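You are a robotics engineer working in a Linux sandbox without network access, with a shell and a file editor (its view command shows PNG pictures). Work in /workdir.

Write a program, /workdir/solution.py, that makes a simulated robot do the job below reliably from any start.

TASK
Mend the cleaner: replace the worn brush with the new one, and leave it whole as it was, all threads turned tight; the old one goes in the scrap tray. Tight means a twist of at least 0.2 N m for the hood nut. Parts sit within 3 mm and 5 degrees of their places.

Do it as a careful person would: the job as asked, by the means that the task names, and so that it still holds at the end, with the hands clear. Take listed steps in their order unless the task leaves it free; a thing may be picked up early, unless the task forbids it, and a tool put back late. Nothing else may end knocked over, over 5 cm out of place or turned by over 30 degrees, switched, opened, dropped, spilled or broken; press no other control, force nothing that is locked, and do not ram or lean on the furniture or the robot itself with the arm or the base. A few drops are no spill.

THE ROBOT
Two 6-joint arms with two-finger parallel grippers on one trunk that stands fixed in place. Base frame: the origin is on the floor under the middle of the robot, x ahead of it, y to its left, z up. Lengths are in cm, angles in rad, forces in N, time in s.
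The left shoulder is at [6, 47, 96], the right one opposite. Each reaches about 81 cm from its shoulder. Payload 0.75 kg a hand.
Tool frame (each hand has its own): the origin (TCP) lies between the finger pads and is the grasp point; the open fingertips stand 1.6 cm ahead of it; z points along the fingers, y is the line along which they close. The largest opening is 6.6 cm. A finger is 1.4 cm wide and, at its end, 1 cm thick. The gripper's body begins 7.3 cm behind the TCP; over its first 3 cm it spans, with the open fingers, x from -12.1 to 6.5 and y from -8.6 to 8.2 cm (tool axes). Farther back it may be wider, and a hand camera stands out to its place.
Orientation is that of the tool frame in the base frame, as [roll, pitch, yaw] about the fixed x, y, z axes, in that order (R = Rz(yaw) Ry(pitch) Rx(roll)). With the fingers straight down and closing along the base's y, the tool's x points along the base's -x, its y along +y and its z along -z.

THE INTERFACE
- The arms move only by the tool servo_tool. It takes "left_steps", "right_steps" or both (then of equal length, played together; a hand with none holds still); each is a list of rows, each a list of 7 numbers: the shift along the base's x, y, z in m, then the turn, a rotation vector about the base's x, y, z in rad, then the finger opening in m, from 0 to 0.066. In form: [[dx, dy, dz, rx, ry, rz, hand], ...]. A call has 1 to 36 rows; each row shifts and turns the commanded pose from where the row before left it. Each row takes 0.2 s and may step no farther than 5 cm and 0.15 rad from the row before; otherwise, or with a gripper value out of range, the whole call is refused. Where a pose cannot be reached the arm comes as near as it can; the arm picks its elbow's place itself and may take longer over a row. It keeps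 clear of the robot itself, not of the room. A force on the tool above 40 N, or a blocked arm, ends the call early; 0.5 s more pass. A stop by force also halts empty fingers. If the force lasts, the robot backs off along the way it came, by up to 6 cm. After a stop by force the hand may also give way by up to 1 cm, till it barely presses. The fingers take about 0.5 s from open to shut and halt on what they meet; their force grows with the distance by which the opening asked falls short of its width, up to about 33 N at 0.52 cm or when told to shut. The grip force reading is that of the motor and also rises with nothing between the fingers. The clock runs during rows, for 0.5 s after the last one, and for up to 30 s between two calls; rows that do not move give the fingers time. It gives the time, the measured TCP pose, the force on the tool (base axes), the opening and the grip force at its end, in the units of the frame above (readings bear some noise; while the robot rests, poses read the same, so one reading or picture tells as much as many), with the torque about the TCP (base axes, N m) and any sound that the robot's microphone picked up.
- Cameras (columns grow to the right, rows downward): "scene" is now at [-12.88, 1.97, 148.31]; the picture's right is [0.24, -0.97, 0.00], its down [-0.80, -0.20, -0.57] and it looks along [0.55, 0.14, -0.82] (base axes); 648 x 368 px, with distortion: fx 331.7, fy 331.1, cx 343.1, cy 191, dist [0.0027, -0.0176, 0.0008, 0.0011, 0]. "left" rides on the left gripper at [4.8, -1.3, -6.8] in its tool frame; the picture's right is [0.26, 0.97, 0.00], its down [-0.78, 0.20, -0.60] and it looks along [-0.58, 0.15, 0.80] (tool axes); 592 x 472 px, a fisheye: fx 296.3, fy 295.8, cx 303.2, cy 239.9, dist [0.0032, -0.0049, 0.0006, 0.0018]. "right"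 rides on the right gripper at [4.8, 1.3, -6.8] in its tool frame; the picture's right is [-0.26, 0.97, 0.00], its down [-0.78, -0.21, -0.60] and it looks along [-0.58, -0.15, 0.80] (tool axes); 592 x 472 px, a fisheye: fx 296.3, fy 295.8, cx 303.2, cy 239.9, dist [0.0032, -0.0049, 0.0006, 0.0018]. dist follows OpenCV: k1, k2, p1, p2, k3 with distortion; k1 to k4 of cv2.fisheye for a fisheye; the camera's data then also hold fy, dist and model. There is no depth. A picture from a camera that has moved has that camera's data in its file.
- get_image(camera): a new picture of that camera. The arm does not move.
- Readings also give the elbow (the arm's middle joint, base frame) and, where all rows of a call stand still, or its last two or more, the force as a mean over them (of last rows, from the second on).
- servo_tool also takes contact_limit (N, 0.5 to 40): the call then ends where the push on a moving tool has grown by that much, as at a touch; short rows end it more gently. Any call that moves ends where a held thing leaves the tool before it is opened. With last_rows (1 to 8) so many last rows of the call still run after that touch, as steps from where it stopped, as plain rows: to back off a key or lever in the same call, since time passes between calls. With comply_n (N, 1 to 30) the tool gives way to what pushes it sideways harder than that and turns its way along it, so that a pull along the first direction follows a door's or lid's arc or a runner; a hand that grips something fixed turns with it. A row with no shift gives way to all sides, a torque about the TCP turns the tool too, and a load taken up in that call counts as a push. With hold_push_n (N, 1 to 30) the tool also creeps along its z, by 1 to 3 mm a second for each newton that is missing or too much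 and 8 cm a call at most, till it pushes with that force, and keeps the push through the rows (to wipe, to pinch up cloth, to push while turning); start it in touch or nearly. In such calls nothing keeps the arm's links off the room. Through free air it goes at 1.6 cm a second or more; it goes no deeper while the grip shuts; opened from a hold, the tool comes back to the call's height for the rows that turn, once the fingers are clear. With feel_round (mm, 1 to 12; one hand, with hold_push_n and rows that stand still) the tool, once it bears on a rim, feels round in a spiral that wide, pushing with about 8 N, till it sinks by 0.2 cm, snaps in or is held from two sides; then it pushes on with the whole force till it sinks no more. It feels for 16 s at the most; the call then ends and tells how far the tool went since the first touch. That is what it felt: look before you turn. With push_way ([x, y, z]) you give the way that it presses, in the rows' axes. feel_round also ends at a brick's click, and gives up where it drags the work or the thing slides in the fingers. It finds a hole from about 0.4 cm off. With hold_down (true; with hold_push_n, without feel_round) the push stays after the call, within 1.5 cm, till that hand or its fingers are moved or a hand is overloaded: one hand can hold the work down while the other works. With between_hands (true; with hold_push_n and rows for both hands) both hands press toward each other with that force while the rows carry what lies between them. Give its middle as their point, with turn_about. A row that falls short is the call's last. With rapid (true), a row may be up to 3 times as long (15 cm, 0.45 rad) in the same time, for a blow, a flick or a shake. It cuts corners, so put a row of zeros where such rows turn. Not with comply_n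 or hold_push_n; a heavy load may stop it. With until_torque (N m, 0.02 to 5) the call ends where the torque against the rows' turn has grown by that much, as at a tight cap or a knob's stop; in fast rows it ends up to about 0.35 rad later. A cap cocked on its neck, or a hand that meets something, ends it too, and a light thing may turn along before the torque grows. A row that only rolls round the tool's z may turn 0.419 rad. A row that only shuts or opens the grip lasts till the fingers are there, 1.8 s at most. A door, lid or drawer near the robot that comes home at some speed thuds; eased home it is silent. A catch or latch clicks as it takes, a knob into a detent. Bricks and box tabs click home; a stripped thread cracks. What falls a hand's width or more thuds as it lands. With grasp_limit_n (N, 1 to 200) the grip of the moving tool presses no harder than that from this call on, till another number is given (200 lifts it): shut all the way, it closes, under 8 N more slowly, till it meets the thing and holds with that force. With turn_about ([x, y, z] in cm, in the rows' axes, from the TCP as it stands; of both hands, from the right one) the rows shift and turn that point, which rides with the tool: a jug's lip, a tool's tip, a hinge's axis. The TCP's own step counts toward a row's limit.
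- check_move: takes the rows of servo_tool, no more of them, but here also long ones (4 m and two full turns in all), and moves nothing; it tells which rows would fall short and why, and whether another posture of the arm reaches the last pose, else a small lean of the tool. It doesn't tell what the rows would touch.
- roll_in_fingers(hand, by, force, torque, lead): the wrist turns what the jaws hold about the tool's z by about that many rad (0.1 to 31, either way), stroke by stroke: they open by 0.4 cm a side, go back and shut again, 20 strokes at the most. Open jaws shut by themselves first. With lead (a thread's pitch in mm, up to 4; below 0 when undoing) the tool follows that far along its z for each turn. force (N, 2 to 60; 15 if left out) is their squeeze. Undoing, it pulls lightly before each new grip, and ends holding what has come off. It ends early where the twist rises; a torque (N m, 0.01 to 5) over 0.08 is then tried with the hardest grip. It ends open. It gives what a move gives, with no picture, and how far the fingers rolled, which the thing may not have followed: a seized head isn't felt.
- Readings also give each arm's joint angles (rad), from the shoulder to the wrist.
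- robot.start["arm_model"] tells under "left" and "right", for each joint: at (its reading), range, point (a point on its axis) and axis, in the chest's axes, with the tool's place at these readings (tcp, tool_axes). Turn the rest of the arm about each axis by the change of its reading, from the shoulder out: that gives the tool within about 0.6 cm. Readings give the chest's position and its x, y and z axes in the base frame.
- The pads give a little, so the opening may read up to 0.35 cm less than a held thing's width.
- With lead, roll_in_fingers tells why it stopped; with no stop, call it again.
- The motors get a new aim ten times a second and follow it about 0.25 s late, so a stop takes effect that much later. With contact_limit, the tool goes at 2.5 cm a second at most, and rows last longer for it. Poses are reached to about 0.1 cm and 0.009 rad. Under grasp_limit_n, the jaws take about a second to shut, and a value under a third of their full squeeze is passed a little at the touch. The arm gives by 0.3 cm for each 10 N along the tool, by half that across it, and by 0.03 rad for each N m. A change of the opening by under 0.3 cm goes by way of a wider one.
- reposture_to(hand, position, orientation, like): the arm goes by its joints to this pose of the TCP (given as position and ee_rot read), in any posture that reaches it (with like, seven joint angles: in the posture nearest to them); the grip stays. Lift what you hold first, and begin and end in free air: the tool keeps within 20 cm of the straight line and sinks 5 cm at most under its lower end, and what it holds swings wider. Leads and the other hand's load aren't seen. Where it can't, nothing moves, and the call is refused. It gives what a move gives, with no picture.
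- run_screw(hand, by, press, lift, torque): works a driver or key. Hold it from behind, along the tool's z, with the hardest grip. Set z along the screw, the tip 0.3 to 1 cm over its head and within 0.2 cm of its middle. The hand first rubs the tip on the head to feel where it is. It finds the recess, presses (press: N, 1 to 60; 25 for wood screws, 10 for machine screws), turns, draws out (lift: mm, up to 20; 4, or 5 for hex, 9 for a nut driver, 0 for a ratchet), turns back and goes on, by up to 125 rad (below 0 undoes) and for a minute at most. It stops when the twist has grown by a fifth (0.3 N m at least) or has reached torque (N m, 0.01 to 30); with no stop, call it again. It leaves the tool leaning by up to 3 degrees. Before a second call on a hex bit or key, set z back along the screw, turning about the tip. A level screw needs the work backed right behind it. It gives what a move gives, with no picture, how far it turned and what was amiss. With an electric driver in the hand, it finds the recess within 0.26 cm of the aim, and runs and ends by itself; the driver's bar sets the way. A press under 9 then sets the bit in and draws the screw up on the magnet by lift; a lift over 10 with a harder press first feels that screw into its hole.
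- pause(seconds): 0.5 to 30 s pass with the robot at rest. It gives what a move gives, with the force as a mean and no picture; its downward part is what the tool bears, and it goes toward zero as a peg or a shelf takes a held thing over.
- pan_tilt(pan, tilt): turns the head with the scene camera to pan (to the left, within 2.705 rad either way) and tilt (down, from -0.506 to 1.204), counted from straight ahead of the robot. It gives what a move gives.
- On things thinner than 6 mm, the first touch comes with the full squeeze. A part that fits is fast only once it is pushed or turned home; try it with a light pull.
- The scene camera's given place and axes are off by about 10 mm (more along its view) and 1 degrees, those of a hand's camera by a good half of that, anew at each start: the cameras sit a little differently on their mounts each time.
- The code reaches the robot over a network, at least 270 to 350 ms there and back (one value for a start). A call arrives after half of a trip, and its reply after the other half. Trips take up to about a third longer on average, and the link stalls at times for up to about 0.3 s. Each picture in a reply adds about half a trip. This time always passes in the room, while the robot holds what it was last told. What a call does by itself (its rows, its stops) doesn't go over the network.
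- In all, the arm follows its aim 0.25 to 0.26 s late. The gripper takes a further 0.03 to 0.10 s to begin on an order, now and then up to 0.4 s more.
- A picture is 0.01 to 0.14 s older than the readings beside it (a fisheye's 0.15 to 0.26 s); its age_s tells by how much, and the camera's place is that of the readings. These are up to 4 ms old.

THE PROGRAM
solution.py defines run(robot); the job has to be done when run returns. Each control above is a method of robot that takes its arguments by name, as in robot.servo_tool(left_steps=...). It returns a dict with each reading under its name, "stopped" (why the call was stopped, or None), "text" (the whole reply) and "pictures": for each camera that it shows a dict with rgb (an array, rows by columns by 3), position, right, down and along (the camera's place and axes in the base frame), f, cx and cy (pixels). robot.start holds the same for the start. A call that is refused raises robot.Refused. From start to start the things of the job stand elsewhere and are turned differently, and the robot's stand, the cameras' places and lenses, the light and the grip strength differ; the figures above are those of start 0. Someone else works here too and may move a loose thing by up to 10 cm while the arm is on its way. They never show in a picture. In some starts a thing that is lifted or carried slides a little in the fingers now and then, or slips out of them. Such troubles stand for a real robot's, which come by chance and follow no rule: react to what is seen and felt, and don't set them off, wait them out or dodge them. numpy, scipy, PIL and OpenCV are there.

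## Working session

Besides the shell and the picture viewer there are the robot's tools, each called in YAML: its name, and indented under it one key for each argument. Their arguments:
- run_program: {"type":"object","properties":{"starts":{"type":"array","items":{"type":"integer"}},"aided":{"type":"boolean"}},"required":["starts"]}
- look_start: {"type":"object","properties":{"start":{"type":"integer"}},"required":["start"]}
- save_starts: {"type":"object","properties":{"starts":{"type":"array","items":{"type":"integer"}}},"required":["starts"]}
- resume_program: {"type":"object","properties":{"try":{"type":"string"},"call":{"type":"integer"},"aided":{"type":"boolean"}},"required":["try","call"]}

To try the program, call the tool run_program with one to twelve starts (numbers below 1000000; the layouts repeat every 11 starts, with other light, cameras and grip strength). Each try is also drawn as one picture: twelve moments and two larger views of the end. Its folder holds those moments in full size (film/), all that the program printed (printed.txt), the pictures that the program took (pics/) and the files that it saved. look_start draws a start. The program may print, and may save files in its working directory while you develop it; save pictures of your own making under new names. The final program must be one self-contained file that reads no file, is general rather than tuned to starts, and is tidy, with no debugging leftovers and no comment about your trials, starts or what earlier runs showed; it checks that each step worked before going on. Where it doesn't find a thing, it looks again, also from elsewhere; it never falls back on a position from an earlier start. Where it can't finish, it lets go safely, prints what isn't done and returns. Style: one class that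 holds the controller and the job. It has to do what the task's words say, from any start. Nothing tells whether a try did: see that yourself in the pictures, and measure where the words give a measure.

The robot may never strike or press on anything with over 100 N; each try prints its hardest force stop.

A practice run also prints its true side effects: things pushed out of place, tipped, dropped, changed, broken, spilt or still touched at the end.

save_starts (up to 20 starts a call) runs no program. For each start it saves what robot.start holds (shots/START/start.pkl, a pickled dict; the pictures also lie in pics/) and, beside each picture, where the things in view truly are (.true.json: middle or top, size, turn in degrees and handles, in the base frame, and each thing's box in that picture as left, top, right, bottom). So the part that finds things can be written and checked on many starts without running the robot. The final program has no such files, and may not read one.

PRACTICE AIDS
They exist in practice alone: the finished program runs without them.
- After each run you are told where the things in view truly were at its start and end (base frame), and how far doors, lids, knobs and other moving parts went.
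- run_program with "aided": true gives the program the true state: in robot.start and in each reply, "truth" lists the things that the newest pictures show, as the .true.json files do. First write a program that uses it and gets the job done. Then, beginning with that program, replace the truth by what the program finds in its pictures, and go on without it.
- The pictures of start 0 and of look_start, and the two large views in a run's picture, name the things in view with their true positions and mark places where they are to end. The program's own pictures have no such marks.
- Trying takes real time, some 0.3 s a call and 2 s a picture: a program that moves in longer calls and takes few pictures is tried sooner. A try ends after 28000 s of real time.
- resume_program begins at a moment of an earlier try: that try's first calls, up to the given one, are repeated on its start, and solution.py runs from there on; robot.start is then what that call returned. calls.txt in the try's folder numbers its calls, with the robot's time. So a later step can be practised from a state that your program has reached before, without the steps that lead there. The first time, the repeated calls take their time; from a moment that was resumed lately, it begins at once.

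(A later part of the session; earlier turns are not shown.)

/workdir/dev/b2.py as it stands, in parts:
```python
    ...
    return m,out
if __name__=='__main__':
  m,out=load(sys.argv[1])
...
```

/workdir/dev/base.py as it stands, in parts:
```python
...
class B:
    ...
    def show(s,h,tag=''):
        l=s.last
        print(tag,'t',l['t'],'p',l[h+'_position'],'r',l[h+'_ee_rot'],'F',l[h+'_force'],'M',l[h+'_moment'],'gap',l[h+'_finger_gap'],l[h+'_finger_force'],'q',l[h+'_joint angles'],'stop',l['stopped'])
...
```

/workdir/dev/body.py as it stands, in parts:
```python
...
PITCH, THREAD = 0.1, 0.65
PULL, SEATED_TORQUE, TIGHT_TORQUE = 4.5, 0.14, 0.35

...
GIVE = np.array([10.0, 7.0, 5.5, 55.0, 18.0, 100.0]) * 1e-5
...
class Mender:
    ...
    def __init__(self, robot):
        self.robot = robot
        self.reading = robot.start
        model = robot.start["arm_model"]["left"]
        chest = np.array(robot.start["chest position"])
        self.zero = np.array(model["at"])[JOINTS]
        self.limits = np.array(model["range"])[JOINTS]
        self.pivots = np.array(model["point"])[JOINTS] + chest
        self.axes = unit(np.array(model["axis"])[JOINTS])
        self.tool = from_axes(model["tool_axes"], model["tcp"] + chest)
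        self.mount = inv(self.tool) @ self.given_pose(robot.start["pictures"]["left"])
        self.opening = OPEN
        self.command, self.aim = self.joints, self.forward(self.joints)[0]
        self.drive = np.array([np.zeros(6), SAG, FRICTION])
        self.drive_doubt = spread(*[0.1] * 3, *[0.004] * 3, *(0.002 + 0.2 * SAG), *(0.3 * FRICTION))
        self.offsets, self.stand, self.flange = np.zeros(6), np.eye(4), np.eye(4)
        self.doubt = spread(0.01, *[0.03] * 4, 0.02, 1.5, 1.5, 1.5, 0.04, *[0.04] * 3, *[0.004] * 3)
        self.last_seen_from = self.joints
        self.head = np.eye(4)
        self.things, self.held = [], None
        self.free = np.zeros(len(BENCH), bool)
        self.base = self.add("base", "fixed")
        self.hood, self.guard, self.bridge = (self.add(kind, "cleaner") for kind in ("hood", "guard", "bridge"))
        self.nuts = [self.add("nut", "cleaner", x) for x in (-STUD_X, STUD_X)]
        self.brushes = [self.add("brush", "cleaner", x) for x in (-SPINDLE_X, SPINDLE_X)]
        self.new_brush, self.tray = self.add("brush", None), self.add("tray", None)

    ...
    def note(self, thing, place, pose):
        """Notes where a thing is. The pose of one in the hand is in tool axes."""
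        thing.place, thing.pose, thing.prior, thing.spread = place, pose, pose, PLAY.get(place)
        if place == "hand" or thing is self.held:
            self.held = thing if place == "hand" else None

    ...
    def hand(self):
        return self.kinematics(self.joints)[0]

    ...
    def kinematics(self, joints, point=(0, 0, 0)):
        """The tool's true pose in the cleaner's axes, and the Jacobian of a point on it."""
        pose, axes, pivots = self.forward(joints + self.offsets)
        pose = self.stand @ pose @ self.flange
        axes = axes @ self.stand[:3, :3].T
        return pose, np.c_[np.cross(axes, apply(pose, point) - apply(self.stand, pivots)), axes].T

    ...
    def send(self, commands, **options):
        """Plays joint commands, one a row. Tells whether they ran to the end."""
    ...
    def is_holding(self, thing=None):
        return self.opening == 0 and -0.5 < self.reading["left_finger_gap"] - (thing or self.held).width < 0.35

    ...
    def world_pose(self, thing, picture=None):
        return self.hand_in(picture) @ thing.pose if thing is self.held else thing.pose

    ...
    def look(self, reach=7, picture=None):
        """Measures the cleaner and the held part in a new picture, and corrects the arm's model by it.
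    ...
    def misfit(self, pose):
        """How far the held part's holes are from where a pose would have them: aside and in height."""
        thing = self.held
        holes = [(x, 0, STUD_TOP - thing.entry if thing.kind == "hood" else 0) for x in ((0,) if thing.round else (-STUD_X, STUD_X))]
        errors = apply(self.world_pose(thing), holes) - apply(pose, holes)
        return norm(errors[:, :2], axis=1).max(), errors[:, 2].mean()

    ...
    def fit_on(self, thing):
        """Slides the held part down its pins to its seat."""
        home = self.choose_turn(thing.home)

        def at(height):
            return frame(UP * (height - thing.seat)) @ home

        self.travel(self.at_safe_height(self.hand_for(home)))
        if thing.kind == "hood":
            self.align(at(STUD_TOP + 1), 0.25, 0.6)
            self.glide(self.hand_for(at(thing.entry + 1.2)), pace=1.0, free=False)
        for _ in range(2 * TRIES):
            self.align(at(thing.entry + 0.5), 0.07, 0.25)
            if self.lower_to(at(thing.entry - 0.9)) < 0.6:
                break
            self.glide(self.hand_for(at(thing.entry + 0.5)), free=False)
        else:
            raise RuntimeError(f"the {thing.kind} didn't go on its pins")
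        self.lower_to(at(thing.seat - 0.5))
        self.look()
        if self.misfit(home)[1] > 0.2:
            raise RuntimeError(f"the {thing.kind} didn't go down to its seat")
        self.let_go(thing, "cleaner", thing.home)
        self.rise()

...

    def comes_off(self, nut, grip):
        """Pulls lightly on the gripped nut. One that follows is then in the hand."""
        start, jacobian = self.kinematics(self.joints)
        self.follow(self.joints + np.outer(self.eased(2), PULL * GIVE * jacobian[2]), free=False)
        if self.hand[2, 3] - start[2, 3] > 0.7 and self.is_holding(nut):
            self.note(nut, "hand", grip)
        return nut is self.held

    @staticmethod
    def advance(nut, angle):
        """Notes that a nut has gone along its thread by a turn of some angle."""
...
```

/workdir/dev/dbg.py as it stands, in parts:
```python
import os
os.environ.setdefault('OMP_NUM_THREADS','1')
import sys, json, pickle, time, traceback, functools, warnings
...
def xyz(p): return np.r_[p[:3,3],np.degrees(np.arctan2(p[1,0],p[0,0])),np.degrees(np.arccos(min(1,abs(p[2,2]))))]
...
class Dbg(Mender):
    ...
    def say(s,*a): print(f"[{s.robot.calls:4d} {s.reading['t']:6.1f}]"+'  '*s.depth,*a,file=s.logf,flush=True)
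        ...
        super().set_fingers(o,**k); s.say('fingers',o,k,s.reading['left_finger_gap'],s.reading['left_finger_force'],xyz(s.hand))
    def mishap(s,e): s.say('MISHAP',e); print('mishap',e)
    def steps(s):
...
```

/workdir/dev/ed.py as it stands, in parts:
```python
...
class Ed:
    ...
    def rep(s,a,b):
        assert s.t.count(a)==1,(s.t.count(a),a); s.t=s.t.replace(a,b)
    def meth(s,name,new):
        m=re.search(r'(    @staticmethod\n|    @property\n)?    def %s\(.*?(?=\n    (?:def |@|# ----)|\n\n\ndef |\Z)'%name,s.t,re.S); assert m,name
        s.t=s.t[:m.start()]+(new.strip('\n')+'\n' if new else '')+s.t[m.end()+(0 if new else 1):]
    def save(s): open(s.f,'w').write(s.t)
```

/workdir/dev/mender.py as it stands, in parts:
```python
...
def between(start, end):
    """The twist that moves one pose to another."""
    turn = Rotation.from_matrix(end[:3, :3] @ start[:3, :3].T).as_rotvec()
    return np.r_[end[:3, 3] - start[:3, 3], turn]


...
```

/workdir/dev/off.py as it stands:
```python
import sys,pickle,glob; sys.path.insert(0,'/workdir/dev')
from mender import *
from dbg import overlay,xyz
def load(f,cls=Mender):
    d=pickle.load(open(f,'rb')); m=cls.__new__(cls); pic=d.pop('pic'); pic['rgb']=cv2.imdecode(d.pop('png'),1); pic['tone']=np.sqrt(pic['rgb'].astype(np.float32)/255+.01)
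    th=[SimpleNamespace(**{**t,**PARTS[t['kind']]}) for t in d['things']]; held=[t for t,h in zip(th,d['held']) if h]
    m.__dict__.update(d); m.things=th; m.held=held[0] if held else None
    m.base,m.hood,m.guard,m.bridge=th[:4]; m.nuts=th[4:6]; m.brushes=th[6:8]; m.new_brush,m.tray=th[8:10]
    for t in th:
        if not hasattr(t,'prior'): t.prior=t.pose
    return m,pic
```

```bash
cd /workdir; for r in 024_start0 024_start7 024_start2 024_start8; do echo $r; awk '/> fit_on|> start_thread/{printf "\n%s: ", $NF} /> align/{printf "|"} /look.*held/{printf "."} /== step 13/{printf "\n"}' runs/$r/log.txt; echo; done; awk '/== step 10/,/== step 11/' runs/024_start8/log.txt | sed 's/dq \[[^]]*\]//; s/  */ /g; s/\[ /[/g' | cut -c1-200
```

```text
024_start0
..............
brush: |........
bridge: |.........
bridge: |....
bridge: |...|.....|..
bridge: |...
bridge: |........|..|...
024_start7
..............
brush: |..........
bridge: |........
hood: |..|.........
guard: |....
nut: |....
.
nut: |..|..|...
024_start2
..............
brush: |.......
bridge: |.........
hood: |..|.....
guard: |......
nut: |.....
.
nut: |..
024_start8
..............
brush: |....
bridge: |........
hood: |..|......|...
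guard: |.......
nut: |....
nut: |..
.
nut: |......
[323 675.6] == step 10
[323 675.6] > pick hood
[324 676.9] fingers 6.800000000000001 {} 6.62 0.0 [0.42 -0.07 16.12 -179.86 1.44]
[324 676.9] > find hood
[325 676.9] TRUE red-ended solar panel [(44.48, 12.52, 1.5, 90.0, 0)]
[325 680.5] move 10 [2.36 10.71 16.2 -179.33 0.1 ] err [-0.07 -0.01 0.22] F [-3. 0.6 -0.6] gap 6.62
[326 680.5] look m=0.86 hand [2.3 10.68 16.44 -179.25 0.22] corr [0.01 -0.03 0.02] 0.1deg
[326 680.5] spot hood True m=0.94 [1.99 10.65 0.01 0.81 0.1 ]
[327 683.6] move 3 [2.33 10.66 16.2 -179.19 0.1 ] err [-0.01 -0.09 -0. ] F [6.5 -5.2 0. ] gap 6.62
[328 686.3] move 5 [2.33 10.66 8.91 -179.19 0.1 ] err [-0. -0.19 0.08] F [7.3 -4.4 0.1] gap 6.62
[329 686.3] look m=0.77 hand [2.32 10.49 9.01 -178.93 0.3 ] corr [-0. 0.02 0.02] 0.0deg
[329 686.3] search 0.69 [2.24 10.9 0. 0.81 0. ] 0.0s
[329 686.3] spot hood True m=0.63 [2. 10.74 0.04 0.86 0.09]
[330 689.5] move 3 [2.35 10.74 8.35 -179.14 0.09] err [-0.02 -0.1 0.07] F [7.7 -5.6 -1.2] gap 6.62
[331 691.9] move 4 [2.35 10.74 5.65 -179.14 0.09] err [-0.04 -0.04 0.08] F [6.3 -4.4 -1. ] gap 6.62
[332 691.9] TRUE brush hood [(1.98, 10.61, 3.1, 1.0, 0)]
[332 693.6] fingers 0 {} 5.16 32.6 [2.37 10.73 5.73 -178.96 0.08]
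[333 697.6] push 12 [2.37 10.73 20.3 -178.96 0.08] err [-0.15 0.16 0.02] F [-5.7 4.1 -4.4] gap 5.16
[334 697.6] look m=0.85 hand [2.24 10.91 20.27 -179.05 0.36] corr [0.02 0.02 -0.05] 0.1deg held m=0.64 [0.32 0.02 5.7 ] [-0.07 -0.11 0.11] at [1.92 10.96 14.57 0.84 0.44]
[334 697.6] > fit_on hood
[335 702.5] move 10 [0.33 -0.02 20.31 -179.86 4.46] err [-0.15 0.07 -0.21] F [0. -0.9 -2.6] gap 5.16
[335 702.5] > align
[336 702.5] look m=0.50 hand [0.19 0.05 20.1 -179.65 3.97] corr [0. 0. 0.] 0.0deg held m=0.60 [0.32 0.03 5.7 ] [-0.11 -0.17 0.1 ] at [-0.1 -0.32 14.41 0.26 3.87]
[337 706.1] move 3 [0.33 -0.02 18.7 -179.89 3.1 ] err [0.12 0.02 -0. ] F [7.9 -5.7 -0.1] gap 5.16
[338 706.1] look m=0.50 hand [0.45 -0. 18.7 -179.76 2.93] corr [0. 0. 0.] 0.0deg held m=0.65 [0.32 0.04 5.7 ] [-0.25 -0.06 0.07] at [0.17 -0.25 13. 0.18 2.69]
[339 710.5] push 8 [0.33 -0.01 13.1 -179.93 0.26] err [0.12 0.04 -0.03] F [14.1 -11.6 0.3] gap 5.16
[339 710.5] > align
[340 710.5] look m=0.50 hand [0.44 0.01 13.11 179.96 0.36] corr [-0. -0.02 0.04] 0.1deg held m=0.63 [0.44 0.01 5.66] [0. -0.52 0.11] at [0. -0.02 7.45 -0.15 0.66]
[341 713.9] move 3 [0.49 -0.01 12.36 -179.89 0.52] err [0.1 0.01 0.29] F [8.9 -7. 0.6] gap 5.16
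[342 713.9] look m=0.50 hand [0.59 -0. 12.65 179.98 0.45] corr [-0. -0. 0.01] 0.0deg held m=0.57 [0.41 0.01 5.67] [-0.01 -0.28 -0.01] at [0.15 -0.02 6.98 -0.01 0.26]
[343 717.5] move 3 [0.43 -0.01 12.37 179.99 0.28] err [0.14 0.13 0.16] F [-11.6 8.7 -3.2] gap 5.16
[344 717.5] look m=0.50 hand [0.58 0.1 12.56 -179.97 0.29] corr [0. -0.01 0.02] 0.0deg held m=0.48 [0.4 0.01 5.69] [0.07 -0.32 0.12] at [0.15 0.12 6.87 -0.09 0.08]
[345 720.9] move 3 [0.44 -0.01 12.39 -179.88 0.33] err [0.03 0.08 0.02] F [6. -4.5 -1.1] gap 5.16
[346 720.9] look m=0.50 hand [0.47 0.06 12.4 179.93 0.25] corr [0.01 0. -0. ] 0.0deg held m=0.61 [0.4 0. 5.7] [0.23 -0.5 0.34] at [0.05 0.07 6.71 -0.4 0.33]
[347 724.0] move 3 [0.45 -0.02 12.39 -179.66 0.54] err [-0.08 0.09 0.15] F [-13.6 10.8 -3.5] gap 5.16
[348 724.0] look m=0.50 hand [0.38 0.05 12.57 -179.74 0.7 ] corr [0.01 -0.02 0.02] 0.1deg held m=0.56 [0.33 0.02 5.7 ] [0.05 -0.18 0.21] at [-0.01 0.1 6.87 0.05 0.52]
[349 727.5] move 3 [0.35 -0.02 12.4 -179.79 0.19] err [0.06 0.02 -0.2 ] F [11.2 -9.8 -0.2] gap 5.16
[350 727.5] look m=0.50 hand [0.41 0. 12.21 -179.71 0.26] corr [0. 0. -0.] 0.0deg held m=0.58 [0.39 -0.02 5.68] [0.44 -0.52 0.29] at [0. -0. 6.53 0. 0.43]
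[351 731.4] push 5 [0.44 -0.02 10.98 -179.71 0.68] err [-0.08 -0.11 0.71] F [-15.3 11. -1.6] gap 5.16
[352 733.8] push 3 [0.44 -0.02 12.38 -179.71 0.68] err [0.06 0.03 -0.18] F [-6.5 5.5 -3.2] gap 5.16
[352 733.8] > align
[353 733.8] look m=0.50 hand [0.5 0.01 12.2 -179.73 0.81] corr [0. -0. 0.01] 0.0deg held m=0.66 [0.38 -0.03 5.68] [0.59 -0.73 0.42] at [0.06 0.03 6.52 -0.15 0.13]
[354 737.2] push 5 [0.46 -0.03 10.98 -179.57 0.94] err [0.05 0. 0.23] F [5.3 -3.8 0. ] gap 5.16
[355 737.2] TRUE bearing bridge [(0.07, -0.07, 9.7, 0.0, 1)]
[355 740.0] push 6 [0.46 -0.03 9.48 -179.57 0.94] err [0.02 -0.07 0.58] F [-18.5 13.5 -1.1] gap 5.16
[356 740.0] look m=0.48 hand [0.5 -0.1 10. -179.81 0.86] corr [0.02 -0.01 -0.05] 0.0deg held m=0.64 [0.28 0.02 5.78] [-0.28 -1.03 -0.14] at [0.15 -0.03 4.23 0.32 0.78]
[357 740.0] TRUE bearing bridge [(-0.0, -0.0, 9.7, 0.0, 0)]
[358 743.5] fingers 6.800000000000001 {} 6.55 0.1 [0.51 -0.15 9.91 -179.81 0.76]
[359 746.5] push 7 [0.5 -0.11 16.2 -179.81 1.66] err [0. -0.03 0.2 ] F [-4.9 2.8 -2.7] gap 6.55
[359 746.5] == step 11
```

```bash
nproc; free -g; cd /workdir; du -sh runs; df -h /workdir | tail -1; cat runs/024_start7/calls.txt | head -20; ls runs/024_start7 | head -30
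```

```text
2
               total        used        free      shared  buff/cache   available
Mem:               3           0           3           0           0           3
Swap:              0           0           0
1.3G	runs
/dev/vda        252G  2.7G   79G   4% /
1 2.1 s reposture_to
2 3.9 s reposture_to
3 5.1 s servo_tool
4 5.4 s get_image
5 7.0 s servo_tool
6 7.3 s get_image
7 8.8 s servo_tool
8 9.1 s get_image
9 10.7 s servo_tool
10 11.0 s get_image
11 11.6 s get_image
12 19.0 s servo_tool
13 19.3 s get_image
14 26.6 s servo_tool
15 26.9 s get_image
16 33.5 s servo_tool
17 33.9 s get_image
18 39.9 s servo_tool
19 40.2 s get_image
20 44.5 s servo_tool
calls.txt
ck00_0.pkl
ck01_21.pkl
ck02_102.pkl
ck03_183.pkl
ck04_202.pkl
ck05_221.pkl
ck06_240.pkl
ck07_242.pkl
ck08_261.pkl
ck09_294.pkl
ck10_325.pkl
ck11_361.pkl
ck12_382.pkl
ck13_406.pkl
ck14_477.pkl
ck15_517.pkl
ck16_581.pkl
ck17_585.pkl
film
film.png
log.txt
ov
pics
printed.txt
solution.py
```

```bash
cd /workdir/dev; cat ed.py; cat build.sh; cat > replay.py <<'EOF'
import sys,re,os; os.environ['OMP_NUM_THREADS']='1'
from off import *
def replay(run,first=21,last=9999,cls=Mender,show=lambda n:False):
    L=open(f'/workdir/runs/{run}/log.txt').read().split('\n'); out=[]; st=None
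    for i,l in enumerate(L):
        g=re.match(r'\[ *(\d+) .*look m=',l)
        if not g or not first<=int(g[1])<=last: continue
        n=int(g[1]); m,pic=load(f'/workdir/runs/{run}/ov/{n:04d}.pkl',cls)
        if st: m.__dict__.update(st)
        pic['pose']=m.hand@m.mount; h=m.hand; m.look(picture=pic)
        st={k:getattr(m,k) for k in('offsets','stand','flange','doubt','last_seen_from')}
        seat=m.held is not None and 'push' in L[i-1]+L[i-2] and m.held.kind!='nut' and m.world_pose(m.held)[2,3]<m.held.seat+1 and norm(m.world_pose(m.held)[:2,3])<3
        if seat: print(run,n,m.held.kind,'m=%.2f'%pic['match'],'seat err',(m.world_pose(m.held)[:3,3]-[m.held.home[0,3],0,m.held.seat]).round(2))
        elif show(n): print(n,'m=%.2f'%pic['match'],between(h,m.hand)[:3].round(2),m.held and xyz(m.world_pose(m.held)))
if __name__=='__main__':
    for r in sys.argv[1:]: replay(r,230,400)
EOF
python3 - <<'EOF'
import sys; sys.path.insert(0,'/workdir/dev')
from ed import Ed
e=Ed()
e.rep('''            check = seen & ((owner is not thing) | (owners != id(piece)))
''','''            check = seen & ((owner is not thing) | (owners != id(piece)))
            if owner and owner is not thing and owner.place == "hand":
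                margin = HELD_MARGIN
''')
e.rep('TIP_ERROR = 0.6\n','TIP_ERROR, HELD_MARGIN = 0.6, 0.2\n')
e.save()
EOF
./build.sh; time python3 replay.py 024_start0 024_start7 024_start2 024_start8
```

```text
import re
class Ed:
    def __init__(s,f='/workdir/dev/body.py'): s.f=f; s.t=open(f).read()
    def rep(s,a,b):
        assert s.t.count(a)==1,(s.t.count(a),a); s.t=s.t.replace(a,b)
    def meth(s,name,new):
        m=re.search(r'(    @staticmethod\n|    @property\n)?    def %s\(.*?(?=\n    (?:def |@|# ----)|\n\n\ndef |\Z)'%name,s.t,re.S); assert m,name
        s.t=s.t[:m.start()]+(new.strip('\n')+'\n' if new else '')+s.t[m.end()+(0 if new else 1):]
    def save(s): open(s.f,'w').write(s.t)
#!/bin/bash
cd /workdir && cat dev/geo.py dev/body.py > dev/mender.py && python3 -m pyflakes dev/mender.py 2>/dev/null || python3 -c "import sys; sys.path.insert(0,'/workdir/dev'); import mender"
024_start0 281 brush m=0.83 seat err [-0.01 -0.07  0.  ]
024_start0 317 bridge m=0.83 seat err [ 0.13 -0.06  0.05]
024_start0 327 bridge m=0.78 seat err [ 0.13 -0.08  0.03]
024_start0 351 bridge m=0.74 seat err [ 0.13 -0.05  0.04]
024_start0 359 bridge m=0.79 seat err [ 0.12 -0.04  0.04]
024_start0 389 bridge m=0.63 seat err [ 0.14 -0.06  0.06]
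024_start7 291 brush m=0.86 seat err [ 0.04 -0.05  0.15]
024_start7 322 bridge m=0.85 seat err [ 0.03 -0.06  0.05]
024_start7 358 hood m=0.74 seat err [ 0.01 -0.19 -0.03]
024_start7 379 guard m=0.81 seat err [ 0.05 -0.05  0.03]
024_start2 283 brush m=0.50 seat err [ 0.03 -0.05 -0.03]
024_start2 315 bridge m=0.57 seat err [-0.1   0.06  0.08]
024_start2 342 hood m=0.67 seat err [-0.07 -0.08 -0.01]
024_start2 368 guard m=0.64 seat err [ 0.   -0.05  0.01]
024_start8 290 brush m=0.82 seat err [-0.01 -0.05  0.05]
024_start8 320 bridge m=0.62 seat err [-0.   -0.05  0.04]
024_start8 356 hood m=0.59 seat err [ 0.1  -0.03 -0.06]
024_start8 384 guard m=0.50 seat err [ 0.06 -0.05  0.03]
real	0m43.685s
user	0m42.277s
sys	0m0.698s
```

```bash
cd /workdir/dev; python3 - <<'EOF'
import sys; sys.path.insert(0,'/workdir/dev')
from ed import Ed
e=Ed()
e.rep('if self.misfit(home)[1] > 0.2:','if self.misfit(home)[1] > 0.3:')
e.meth('comes_off','''
    def comes_off(self, nut, grip):
        """Pulls lightly on the gripped nut. One that follows is then in the hand."""
        start, jacobian = self.kinematics(self.joints)
        pull = PULL * GIVE * jacobian[2]
        self.send(self.joints + np.outer([0, 0.3, 0.7, 1, 1], pull) + np.sign(pull) * self.drive[2])
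        if self.hand[2, 3] - start[2, 3] > 0.45 and self.is_holding(nut):
            self.note(nut, "hand", grip)
        return nut is self.held
''')
e.rep('PULL, SEATED_TORQUE, TIGHT_TORQUE = 4.5,','PULL, SEATED_TORQUE, TIGHT_TORQUE = 3.8,')
e.save()
e=Ed('/workdir/dev/dbg.py')
e.rep("    def mishap(s,e)","""    def comes_off(s,nut,grip):
        z=s.hand[2,3]; r=super().comes_off(nut,grip); s.say('pull',r,'rise %.2f'%(s.hand[2,3]-z),'F',s.reading['left_force']); return r
    def mishap(s,e)""")
e.save()
EOF
./build.sh
```

```text
(no output)
```

run_program:
  starts: [100,101,102,103,104,105,106,107,108,109,110,111]
  aided: true

```text
start 100: the program ran to its end; ended at 1224 s after 581 calls; force stops 0; side effects: none; picture: runs/025_start100/film.png
truly, at the start (base frame, cm): new brush middle [42.3, 15.6, 76.3], turned 54.0 degrees; brush hood middle [52.0, 11.7, 81.3], turned -135.0 degrees; splash guard middle [52.0, 11.7, 84.8], turned -135.0 degrees; hood nut middle [55.9, 15.6, 85.9], turned -135.0 degrees; hood nut middle [48.0, 7.7, 85.9], turned -135.0 degrees; scrap top [34.3, 3.9, 74.4], turned -135.0 degrees; scrap tray middle [34.3, 3.9, 75.2], turned -135.0 degrees
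truly, at the end (base frame, cm): bearing bridge middle [52.1, 11.7, 83.7], turned -135.0 degrees; brush hood middle [52.1, 11.7, 81.3], turned -135.0 degrees; splash guard middle [52.0, 11.6, 84.8], turned -135.0 degrees; hood nut middle [55.9, 15.6, 85.9], turned -22.0 degrees; hood nut middle [48.0, 7.7, 85.9], turned -99.0 degrees; worn brush middle [34.6, 3.6, 76.7], turned -140.0 degrees; scrap top [34.3, 3.9, 74.4], turned -135.0 degrees; scrap tray middle [34.3, 3.9, 75.2], turned -135.0 degrees
done
calls 581 t 1223.7 real 1484 cpu 59

start 101: the program ran to its end; ended at 1218 s after 555 calls; force stops 0; side effects: none; picture: runs/025_start101/film.png
truly, at the start (base frame, cm): new brush middle [65.5, 11.0, 76.3], turned -133.0 degrees; brush hood middle [52.0, 11.7, 81.3], turned -135.0 degrees; splash guard middle [52.0, 11.7, 84.8], turned -135.0 degrees; hood nut middle [55.9, 15.6, 85.9], turned -135.0 degrees; hood nut middle [48.0, 7.7, 85.9], turned -135.0 degrees; scrap top [42.9, -0.5, 74.6], turned 5.0 degrees; scrap tray middle [42.9, -0.6, 75.5], turned 5.0 degrees
truly, at the end (base frame, cm): bearing bridge middle [52.1, 11.7, 83.7], turned -135.0 degrees; brush hood middle [52.1, 11.7, 81.3], turned -135.0 degrees; splash guard middle [52.0, 11.6, 84.8], turned -135.0 degrees; hood nut middle [55.9, 15.6, 85.9], turned -29.0 degrees; hood nut middle [48.0, 7.7, 85.9], turned -44.0 degrees; worn brush middle [43.1, -0.8, 76.9], turned -129.0 degrees; scrap top [42.9, -0.5, 74.6], turned 5.0 degrees; scrap tray middle [42.9, -0.6, 75.5], turned 5.0 degrees
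mishap a pose is out of the arm's reach
done
calls 555 t 1217.6 real 1512 cpu 60

start 102: the program ran to its end; ended at 1219 s after 561 calls; force stops 1, the hardest at 40 N; side effects: none; picture: runs/025_start102/film.png
truly, at the start (base frame, cm): new brush middle [48.3, 27.8, 76.3], turned -99.0 degrees; brush hood middle [52.0, 18.7, 81.3], turned -135.0 degrees; splash guard middle [52.0, 18.7, 84.8], turned -135.0 degrees; hood nut middle [55.9, 22.7, 85.9], turned -135.0 degrees; hood nut middle [48.0, 14.8, 85.9], turned -135.0 degrees; scrap top [41.5, 9.4, 74.8], turned 154.0 degrees; scrap tray middle [41.5, 9.3, 75.6], turned 154.0 degrees; leaflet middle [71.0, -2.0, 87.3], turned -118.0 degrees
truly, at the end (base frame, cm): bearing bridge middle [52.1, 18.7, 83.7], turned -135.0 degrees; brush hood middle [52.0, 18.7, 81.3], turned -135.0 degrees; splash guard middle [52.0, 18.7, 84.8], turned -135.0 degrees; hood nut middle [55.9, 22.7, 85.9], turned -43.0 degrees; hood nut middle [48.0, 14.8, 85.9], turned -38.0 degrees; worn brush middle [42.4, 8.8, 77.1], turned -129.0 degrees; scrap top [41.5, 9.4, 74.8], turned 154.0 degrees
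mishap the brush has moved
mishap a pose is out of the arm's reach
mishap stopped in row 9 (left hand): the force on the tool passed its limit at 40 N (the readings are from after the stop); the commanded pose is now the measured one
done
calls 561 t 1218.7 real 1500 cpu 60

start 103: the program ran to its end; ended at 1203 s after 571 calls; force stops 0; side effects: none; picture: runs/025_start103/film.png
truly, at the start (base frame, cm): new brush middle [41.1, 14.0, 76.3], turned 1.0 degrees; brush hood middle [52.0, 11.7, 81.3], turned -135.0 degrees; splash guard middle [52.0, 11.7, 84.8], turned -135.0 degrees; hood nut middle [55.9, 15.6, 85.9], turned -135.0 degrees; hood nut middle [48.0, 7.7, 85.9], turned -135.0 degrees; scrap top [34.3, 3.9, 74.4], turned -135.0 degrees; scrap tray middle [34.3, 3.9, 75.2], turned -135.0 degrees
truly, at the end (base frame, cm): bearing bridge middle [52.0, 11.7, 83.7], turned -135.0 degrees; brush hood middle [52.1, 11.6, 81.3], turned -135.0 degrees; splash guard middle [52.1, 11.7, 84.8], turned -135.0 degrees; hood nut middle [55.9, 15.6, 85.9], turned -18.0 degrees; hood nut middle [48.0, 7.7, 85.9], turned -48.0 degrees; worn brush middle [34.3, 3.7, 76.7], turned -135.0 degrees; scrap top [34.3, 3.9, 74.4], turned -135.0 degrees; scrap tray middle [34.3, 3.9, 75.2], turned -135.0 degrees
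done
calls 571 t 1203.3 real 1460 cpu 56

start 104: the program ran to its end; ended at 580 s after 253 calls; force stops 0; side effects: bu bridge is still touched; picture: runs/025_start104/film.png
truly, at the start (base frame, cm): new brush middle [54.9, 27.6, 76.3], turned 62.0 degrees; brush hood middle [52.0, 11.7, 81.3], turned -135.0 degrees; splash guard middle [52.0, 11.7, 84.8], turned -135.0 degrees; hood nut middle [55.9, 15.6, 85.9], turned -135.0 degrees; hood nut middle [48.0, 7.7, 85.9], turned -135.0 degrees; scrap top [34.3, 3.9, 74.4], turned -135.0 degrees; scrap tray middle [34.3, 3.9, 75.2], turned -135.0 degrees
truly, at the end (base frame, cm): fitted brush middle [53.2, 12.9, 80.7], turned -135.0 degrees; new brush middle [54.9, 27.6, 76.3], turned 62.0 degrees; bearing bridge middle [62.4, 30.7, 78.0], turned -45.0 degrees; brush hood middle [45.2, 18.6, 77.0], turned -134.0 degrees; splash guard middle [53.1, 35.0, 74.4], turned -135.0 degrees; hood nut middle [29.5, 11.3, 74.7], turned -29.0 degrees; hood nut middle [33.6, 14.6, 74.7], turned -64.0 degrees; worn brush middle [50.8, 10.5, 80.7], turned -135.0 degrees; scrap top [34.3, 3.9, 74.4], turned -135.0 degrees; hold-down bar middle [73.2, 32.9, 74.6], turned -46.0 degrees; hold-down bar middle [76.7, 36.4, 74.6], turned -45.0 degrees; red-ended solar panel middle [74.6, 52.0, 75.5], turned -45.0 degrees; red-ended solar panel middle [84.1, 61.5, 75.5], turned 135.0 degrees; scrap tray middle [34.3, 3.9, 75.2], turned -135.0 degrees; leaflet middle [82.4, -5.1, 87.3], turned -145.0 degrees; red-ended solar panel middle [88.8, 66.3, 75.5], turned -46.0 degrees
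mishap a pose is out of the arm's reach
mishap a pose is out of the arm's reach
mishap a pose is out of the arm's reach
mishap a pose is out of the arm's reach
mishap a pose is out of the arm's reach
FAILED at step 5 RuntimeError("a pose is out of the arm's reach")
calls 253 t 579.5 real 706 cpu 63

start 105: the program ran to its end; ended at 1173 s after 557 calls; force stops 0; side effects: none; picture: runs/025_start105/film.png
truly, at the start (base frame, cm): new brush middle [53.6, 38.5, 76.3], turned 60.0 degrees; brush hood middle [48.4, 22.3, 81.3], turned -135.0 degrees; splash guard middle [48.4, 22.3, 84.8], turned -135.0 degrees; hood nut middle [52.4, 26.2, 85.9], turned -135.0 degrees; hood nut middle [44.5, 18.3, 85.9], turned -135.0 degrees; scrap top [30.8, 14.5, 74.4], turned -135.0 degrees; scrap tray middle [30.8, 14.5, 75.2], turned -135.0 degrees; leaflet middle [64.3, 4.1, 87.3], turned -125.0 degrees
truly, at the end (base frame, cm): bearing bridge middle [48.5, 22.3, 83.7], turned -135.0 degrees; brush hood middle [48.5, 22.4, 81.3], turned -135.0 degrees; splash guard middle [48.6, 22.3, 84.8], turned -135.0 degrees; hood nut middle [52.4, 26.2, 85.9], turned -99.0 degrees; hood nut middle [44.5, 18.3, 85.9], turned -39.0 degrees; worn brush middle [31.3, 14.3, 76.7], turned -135.0 degrees; scrap top [30.8, 14.5, 74.4], turned -135.0 degrees
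mishap the guard has moved
mishap a pose is out of the arm's reach
done
calls 557 t 1173.1 real 1478 cpu 65

start 106: the program ran to its end; ended at 1357 s after 631 calls; force stops 1, the hardest at 40 N; side effects: none; picture: runs/025_start106/film.png
truly, at the start (base frame, cm): new brush middle [50.5, 28.9, 76.3], turned 52.0 degrees; brush hood middle [55.5, 15.2, 81.3], turned -135.0 degrees; splash guard middle [55.5, 15.2, 84.8], turned -135.0 degrees; hood nut middle [59.5, 19.2, 85.9], turned -135.0 degrees; hood nut middle [51.5, 11.3, 85.9], turned -135.0 degrees; scrap top [42.2, 9.4, 74.6], turned -134.0 degrees; scrap tray middle [42.2, 9.5, 75.5], turned -134.0 degrees; hold-down bar middle [76.7, 36.4, 74.6], turned -46.0 degrees
truly, at the end (base frame, cm): bearing bridge middle [55.6, 15.3, 83.7], turned -135.0 degrees; brush hood middle [55.5, 15.1, 81.3], turned -135.0 degrees; splash guard middle [55.4, 15.2, 84.8], turned -135.0 degrees; hood nut middle [59.5, 19.2, 85.9], turned 110.0 degrees; hood nut middle [51.5, 11.3, 85.9], turned -30.0 degrees; worn brush middle [42.5, 9.5, 76.9], turned -134.0 degrees; scrap top [42.2, 9.4, 74.6], turned -134.0 degrees
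mishap stopped in row 5 (left hand): the force on the tool passed its limit at 40 N (the readings are from after the stop); the commanded pose is now the measured one
done
calls 631 t 1357.0 real 1642 cpu 66

start 107: the program ran to its end; ended at 1252 s after 585 calls; force stops 0; side effects: none; picture: runs/025_start107/film.png
truly, at the start (base frame, cm): new brush middle [38.0, 9.5, 76.3], turned -131.0 degrees; brush hood middle [52.0, 11.7, 81.3], turned -135.0 degrees; splash guard middle [52.0, 11.7, 84.8], turned -135.0 degrees; hood nut middle [55.9, 15.6, 85.9], turned -135.0 degrees; hood nut middle [48.0, 7.7, 85.9], turned -135.0 degrees; scrap top [52.9, -0.6, 74.4], turned 110.0 degrees; scrap tray middle [52.9, -0.6, 75.2], turned 110.0 degrees
truly, at the end (base frame, cm): bearing bridge middle [52.0, 11.7, 83.7], turned -135.0 degrees; brush hood middle [52.0, 11.6, 81.3], turned -135.0 degrees; splash guard middle [52.0, 11.6, 84.8], turned -135.0 degrees; hood nut middle [55.9, 15.6, 85.9], turned -23.0 degrees; hood nut middle [48.0, 7.7, 85.9], turned -48.0 degrees; worn brush middle [53.3, -0.9, 76.7], turned -84.0 degrees; scrap top [52.9, -0.6, 74.4], turned 110.0 degrees
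mishap the hood has moved
done
calls 585 t 1252.2 real 1577 cpu 69

start 108: the program ran to its end; ended at 1174 s after 561 calls; force stops 0; side effects: none; picture: runs/025_start108/film.png
truly, at the start (base frame, cm): new brush middle [59.3, 38.0, 76.3], turned -85.0 degrees; brush hood middle [52.0, 18.7, 81.3], turned -135.0 degrees; splash guard middle [52.0, 18.7, 84.8], turned -135.0 degrees; hood nut middle [55.9, 22.7, 85.9], turned -135.0 degrees; hood nut middle [48.0, 14.8, 85.9], turned -135.0 degrees; scrap top [34.3, 11.0, 74.4], turned -135.0 degrees; scrap tray middle [34.3, 11.0, 75.2], turned -135.0 degrees
truly, at the end (base frame, cm): bearing bridge middle [52.0, 18.7, 83.7], turned -135.0 degrees; brush hood middle [52.0, 18.6, 81.3], turned -135.0 degrees; splash guard middle [52.0, 18.7, 84.8], turned -135.0 degrees; hood nut middle [55.9, 22.7, 85.9], turned -37.0 degrees; hood nut middle [48.0, 14.8, 85.9], turned -29.0 degrees; worn brush middle [34.9, 11.1, 76.7], turned -135.0 degrees; scrap top [34.3, 10.9, 74.4], turned -135.0 degrees
done
calls 561 t 1174.3 real 1435 cpu 59

start 109: the program ran to its end; ended at 1243 s after 577 calls; force stops 0; side effects: none; picture: runs/025_start109/film.png
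truly, at the start (base frame, cm): new brush middle [56.3, 38.2, 76.3], turned 62.0 degrees; brush hood middle [55.5, 15.2, 81.3], turned -135.0 degrees; splash guard middle [55.5, 15.2, 84.8], turned -135.0 degrees; hood nut middle [59.5, 19.2, 85.9], turned -135.0 degrees; hood nut middle [51.5, 11.2, 85.9], turned -135.0 degrees; scrap top [44.3, 6.0, 74.6], turned -162.0 degrees; scrap tray middle [44.3, 6.0, 75.5], turned -162.0 degrees
truly, at the end (base frame, cm): bearing bridge middle [55.6, 15.2, 83.7], turned -135.0 degrees; brush hood middle [55.7, 15.2, 81.3], turned -135.0 degrees; splash guard middle [55.6, 15.2, 84.8], turned -135.0 degrees; hood nut middle [59.5, 19.2, 85.9], turned -133.0 degrees; hood nut middle [51.5, 11.2, 85.9], turned -48.0 degrees; worn brush middle [44.2, 5.9, 76.9], turned -157.0 degrees; scrap top [44.4, 6.0, 74.6], turned -162.0 degrees
done
calls 577 t 1243.2 real 1524 cpu 62

start 110: the program ran to its end; ended at 470 s after 213 calls; force stops 0; side effects: none; picture: runs/025_start110/film.png
truly, at the start (base frame, cm): new brush middle [52.4, 38.8, 76.3], turned 24.0 degrees; brush hood middle [52.0, 18.7, 81.3], turned -135.0 degrees; splash guard middle [52.0, 18.7, 84.8], turned -135.0 degrees; hood nut middle [55.9, 22.7, 85.9], turned -135.0 degrees; hood nut middle [48.0, 14.8, 85.9], turned -135.0 degrees; scrap top [34.3, 11.0, 74.4], turned -135.0 degrees; scrap tray middle [34.3, 11.0, 75.2], turned -135.0 degrees
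truly, at the end (base frame, cm): fitted brush middle [53.2, 20.0, 80.7], turned -135.0 degrees; new brush middle [52.4, 38.8, 76.3], turned 24.0 degrees; bearing bridge middle [52.0, 18.7, 83.7], turned -135.0 degrees; brush hood middle [52.0, 18.7, 81.3], turned -135.0 degrees; splash guard middle [59.9, 36.4, 74.4], turned -135.0 degrees; hood nut middle [29.4, 18.4, 74.7], turned -93.0 degrees; hood nut middle [33.1, 21.9, 74.7], turned -75.0 degrees; scrap top [34.3, 11.0, 74.4], turned -135.0 degrees; hold-down bar middle [73.2, 40.0, 74.6], turned -46.0 degrees; hold-down bar middle [76.7, 43.5, 74.6], turned -45.0 degrees; red-ended solar panel middle [74.6, 59.1, 75.5], turned -45.0 degrees; red-ended solar panel middle [79.4, 63.8, 75.5], turned 133.0 degrees; leaflet middle [69.9, 2.6, 87.3], turned -142.0 degrees; red-ended solar panel middle [84.1, 68.6, 75.5], turned 135.0 degrees; scrap tray middle [34.3, 11.0, 75.2], turned -135.0 degrees
mishap the hood left the fingers
mishap the hand has no room at the hood
mishap the hand has no room at the hood
mishap the hand has no room at the hood
mishap the hand has no room at the hood
FAILED at step 4 RuntimeError('the hand has no room at the hood')
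calls 213 t 469.7 real 545 cpu 41

start 111: the program ran to its end; ended at 223 s after 101 calls; force stops 0; side effects: bu guard is still touched; picture: runs/025_start111/film.png
truly, at the start (base frame, cm): new brush middle [42.3, 15.6, 76.3], turned 54.0 degrees; brush hood middle [52.0, 11.7, 81.3], turned -135.0 degrees; splash guard middle [52.0, 11.7, 84.8], turned -135.0 degrees; hood nut middle [55.9, 15.6, 85.9], turned -135.0 degrees; hood nut middle [48.0, 7.7, 85.9], turned -135.0 degrees; scrap top [34.3, 3.9, 74.4], turned -135.0 degrees; scrap tray middle [34.3, 3.9, 75.2], turned -135.0 degrees
truly, at the end (base frame, cm): new brush middle [42.3, 15.6, 76.3], turned 54.0 degrees; bearing bridge middle [52.0, 11.7, 83.7], turned -135.0 degrees; brush hood middle [52.0, 11.7, 81.3], turned -135.0 degrees; splash guard middle [52.0, 11.7, 84.8], turned -135.0 degrees; hood nut middle [55.9, 15.6, 85.9], turned -135.0 degrees; hood nut middle [48.0, 7.7, 85.9], turned -135.0 degrees; scrap top [34.3, 3.9, 74.4], turned -135.0 degrees; scrap tray middle [34.3, 3.9, 75.2], turned -135.0 degrees; leaflet middle [77.2, -6.6, 87.3], turned -119.0 degrees; hold-down bar middle [73.2, 32.9, 74.6], turned -46.0 degrees; hold-down bar middle [76.7, 36.4, 74.6], turned -45.0 degrees
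mishap the hand didn't get to its place
mishap the hand didn't get to its place
mishap the hand didn't get to its place
mishap the hand didn't get to its place
mishap the hand didn't get to its place
FAILED at step 1 RuntimeError("the hand didn't get to its place")
calls 101 t 222.4 real 582 cpu 16
```

```bash
cd /workdir; f(){ sed 's/dq \[[^]]*\]//; s/  */ /g; s/\[ /[/g' | cut -c1-210; }; echo ---111; grep -m1 -B32 -A3 MISHAP runs/025_start111/log.txt | f; echo ---110; grep -m1 -B14 -A32 MISHAP runs/025_start110/log.txt | f
```

```text
---111
[20 41.2] TRUE red-ended solar panel [(44.48, 12.52, 1.5, 90.0, 0), (51.27, 12.52, 1.5, -92.0, 0), (57.91, 12.52, 1.5, -90.0, 0)]
[20 46.1] move 11 [19.96 9.08 22. -179.94 4.13] err [0.01 -0.06 0.22] F [16.1 -3.9 4.5] gap 6.6
[21 46.1] fitc m=0.87 [-52.75 39.42 76.28]
[21 46.1] search 0.99 [-18. 7.2 0. -2.9 0. ] 2.0s
[21 46.1] spot tray True m=0.97 [-18.19 7.18 -0.03 0.33 0.04]
[21 46.1] search 0.66 [-4. 9.6 0. 0. 0. ] 0.0s
[21 46.1] spot brush True m=0.96 [-4.16 9.77 0. 0. 0.01]
[21 46.1] > plan_parking hood
[21 46.1] parking [7. 15. 0. 0. 0.]
[21 46.1] > plan_parking guard
[21 46.1] parking [-10. 16. 0. 0. 0.]
[21 46.1] > plan_parking bridge
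[21 46.1] parking [11. 8. 0. 0. 0.]
[21 46.1] > plan_parking nut
[21 46.1] parking [18. 13. 0. 0. 0.]
[21 46.1] > plan_parking nut
[21 46.1] parking [-21. 16. 0. 0. 0.]
[21 46.1] == step 1
[21 46.1] > unscrew nut
[22 50.9] fingers 4.1 {} 4.12 0.1 [19.89 8.99 22.18 -179.76 4.21]
[23 57.3] move 23 [-5.67 0.1 16.19 -52.18 5.38] err [-0.03 0.03 -0.31] F [10.6 -9.7 0.3] gap 4.12
[24 59.7] move 3 [-5.67 0.1 15.29 -52.18 5.36] err [0.05 0.11 -0.53] F [16.1 -14.5 0.1] gap 4.12
[25 59.7] look m=0.34 hand [-5.62 0.22 14.77 -52. 5.02] corr [0. 0. 0.] 0.0deg
[26 63.4] move 3 [-5.67 0.08 13.3 -52.24 4.37] err [-0.02 -0.19 1.3 ] F [-15.1 14.1 1.2] gap 4.14
[27 65.7] move 3 [-5.67 0.08 13.3 -52.24 4.37] err [-0.02 -0.17 1.18] F [1.8 -2. 7.7] gap 4.14
[28 68.0] move 3 [-5.67 0.08 13.3 -52.24 4.37] err [-0. -0.21 1.25] F [-4.5 3.2 8.5] gap 4.15
[29 70.3] move 3 [-5.67 0.08 13.3 -52.24 4.37] err [-0. -0.21 1.25] F [6.7 -6.3 11.9] gap 4.14
[30 72.7] move 3 [-5.67 0.08 13.3 -52.24 4.37] err [-0. -0.21 1.27] F [-5. 3.7 9.8] gap 4.12
[31 75.0] move 3 [-5.67 0.08 13.3 -52.24 4.37] err [-0.02 -0.19 1.21] F [8.5 -8.9 12.4] gap 4.12
[32 77.4] move 3 [-5.67 0.08 13.3 -52.24 4.37] err [-0.02 -0.18 1.18] F [7.7 -9.1 13.2] gap 4.11
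[33 79.7] move 3 [-5.67 0.08 13.3 -52.24 4.37] err [-0.02 -0.21 1.25] F [2.3 -1.9 11.4] gap 4.12
[34 82.0] move 3 [-5.67 0.08 13.3 -52.24 4.37] err [-0.02 -0.25 1.31] F [-13.7 12.8 8.8] gap 4.15
[34 82.0] MISHAP the hand didn't get to its place
[36 84.5] fingers 4.13 {} 4.13 1.6 [-5.69 -0.13 14.54 -51.99 5.43]
[37 87.0] push 4 [-5.69 -0.12 16.19 -51.97 6. ] err [-0. 0.16 -0.22] F [-1.6 0.3 -1. ] gap 4.09
[37 87.0] > unscrew nut
---110
[191 416.6] look m=0.50 hand [18.41 6.86 15.98 -179.73 0.53] corr [0. 0. 0.] 0.0deg
[191 416.6] spot guard True m=0.97 [18.11 6.91 0.09 0.14 0.04]
[191 416.6] == step 4
[191 416.6] > pick hood
[192 419.6] fingers 6.800000000000001 {} 6.61 0.0 [18.39 6.88 16.03 -179.73 0.53]
[193 423.1] move 9 [0.35 0. 16.2 -180. 0. ] err [-0.06 -0.01 -0.24] F [-3.8 1.4 -3.5] gap 6.61
[194 425.6] move 4 [0.35 0. 13.2 -180. 0. ] err [-0.01 -0.03 0.14] F [8.1 -4.5 -0.5] gap 6.61
[195 425.6] look m=0.74 hand [0.29 -0.04 13.29 -179.97 0.27] corr [-0.04 -0. -0.05] 0.2deg
[196 428.6] move 3 [0.36 -0.01 12.59 179.92 0.03] err [-0.11 -0.01 0.07] F [-7.3 4.5 -2.4] gap 6.61
[197 431.1] move 4 [0.36 -0.01 9.89 179.92 0.03] err [-0.12 0.02 -0.02] F [-7.7 4.3 -2.6] gap 6.61
[198 431.1] TRUE brush hood [(0.0, -0.0, 7.4, 0.0, 0)]
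[198 432.8] fingers 0 {} 5.15 33.1 [0.32 -0.01 9.87 -179.94 0.12]
[199 432.8] !! servo_tool stopped in row 10 (left hand): the held thing left the tool; the commanded pose is now the measured one []
[199 435.6] push 9 [0.32 -0.01 20.18 -179.94 0.12] err [-0.03 -0.01 -2.04] F [6.7 -4.7 2.3] gap 0.0
[199 435.6] MISHAP the hood left the fingers
[201 438.6] fingers 1.6 {} 1.57 0.1 [0.32 -0. 18.08 -180. 0.27]
[201 438.6] > pick hood
[202 440.3] fingers 6.800000000000001 {} 6.61 0.0 [0.27 0.04 17.93 -179.98 0.26]
[202 440.3] > find hood
[202 440.3] > scene_view
[203 444.0] move 10 [20. 9. 22. -180. 0.] err [-0. 0.02 -0.36] F [-12.6 1.9 -3.9] gap 6.61
[204 444.0] fitc m=0.37 [-56.79 37.54 75.23]
[204 444.0] search 0.61 [3.8 -2.8 0. 2.9 0. ] 13.2s
[204 444.0] spot hood True m=0.66 [3.97 -2.65 0.02 2.2 0.11]
[204 444.0] MISHAP the hand has no room at the hood
[206 461.0] fingers 6.61 {} 6.61 0.0 [20.02 8.99 21.76 179.83 0.58]
[206 461.0] > pick hood
[207 462.1] fingers 6.800000000000001 {} 6.61 0.1 [20.02 8.99 21.76 179.83 0.58]
[207 462.1] > find hood
[207 462.1] MISHAP the hand has no room at the hood
[209 464.8] fingers 6.61 {} 6.61 0.1 [20.04 8.96 21.82 179.83 0.48]
[209 464.8] > pick hood
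[210 465.8] fingers 6.800000000000001 {} 6.61 0.2 [20.04 8.96 21.82 179.83 0.48]
[210 465.8] > find hood
[210 465.8] MISHAP the hand has no room at the hood
[212 468.6] fingers 6.61 {} 6.61 0.0 [20.06 8.93 22.03 179.83 0.39]
[212 468.6] > pick hood
[213 469.7] fingers 6.800000000000001 {} 6.61 0.1 [20.06 8.93 22.03 179.83 0.39]
[213 469.7] > find hood
[213 469.7] MISHAP the hand has no room at the hood
[213 469.7] Traceback (most recent call last):
 File "/workdir/dev/dbg.py", line 112, in run
 else: m.mend()
 ~~~~~~^^
 File "/workdir/dev/dbg.py", line 92, in mend
 for s.step,f in list(enumerate(s.steps()))[s.step:CFG.get('until',99)]: s.ckpt(); f()
 ~^^
```

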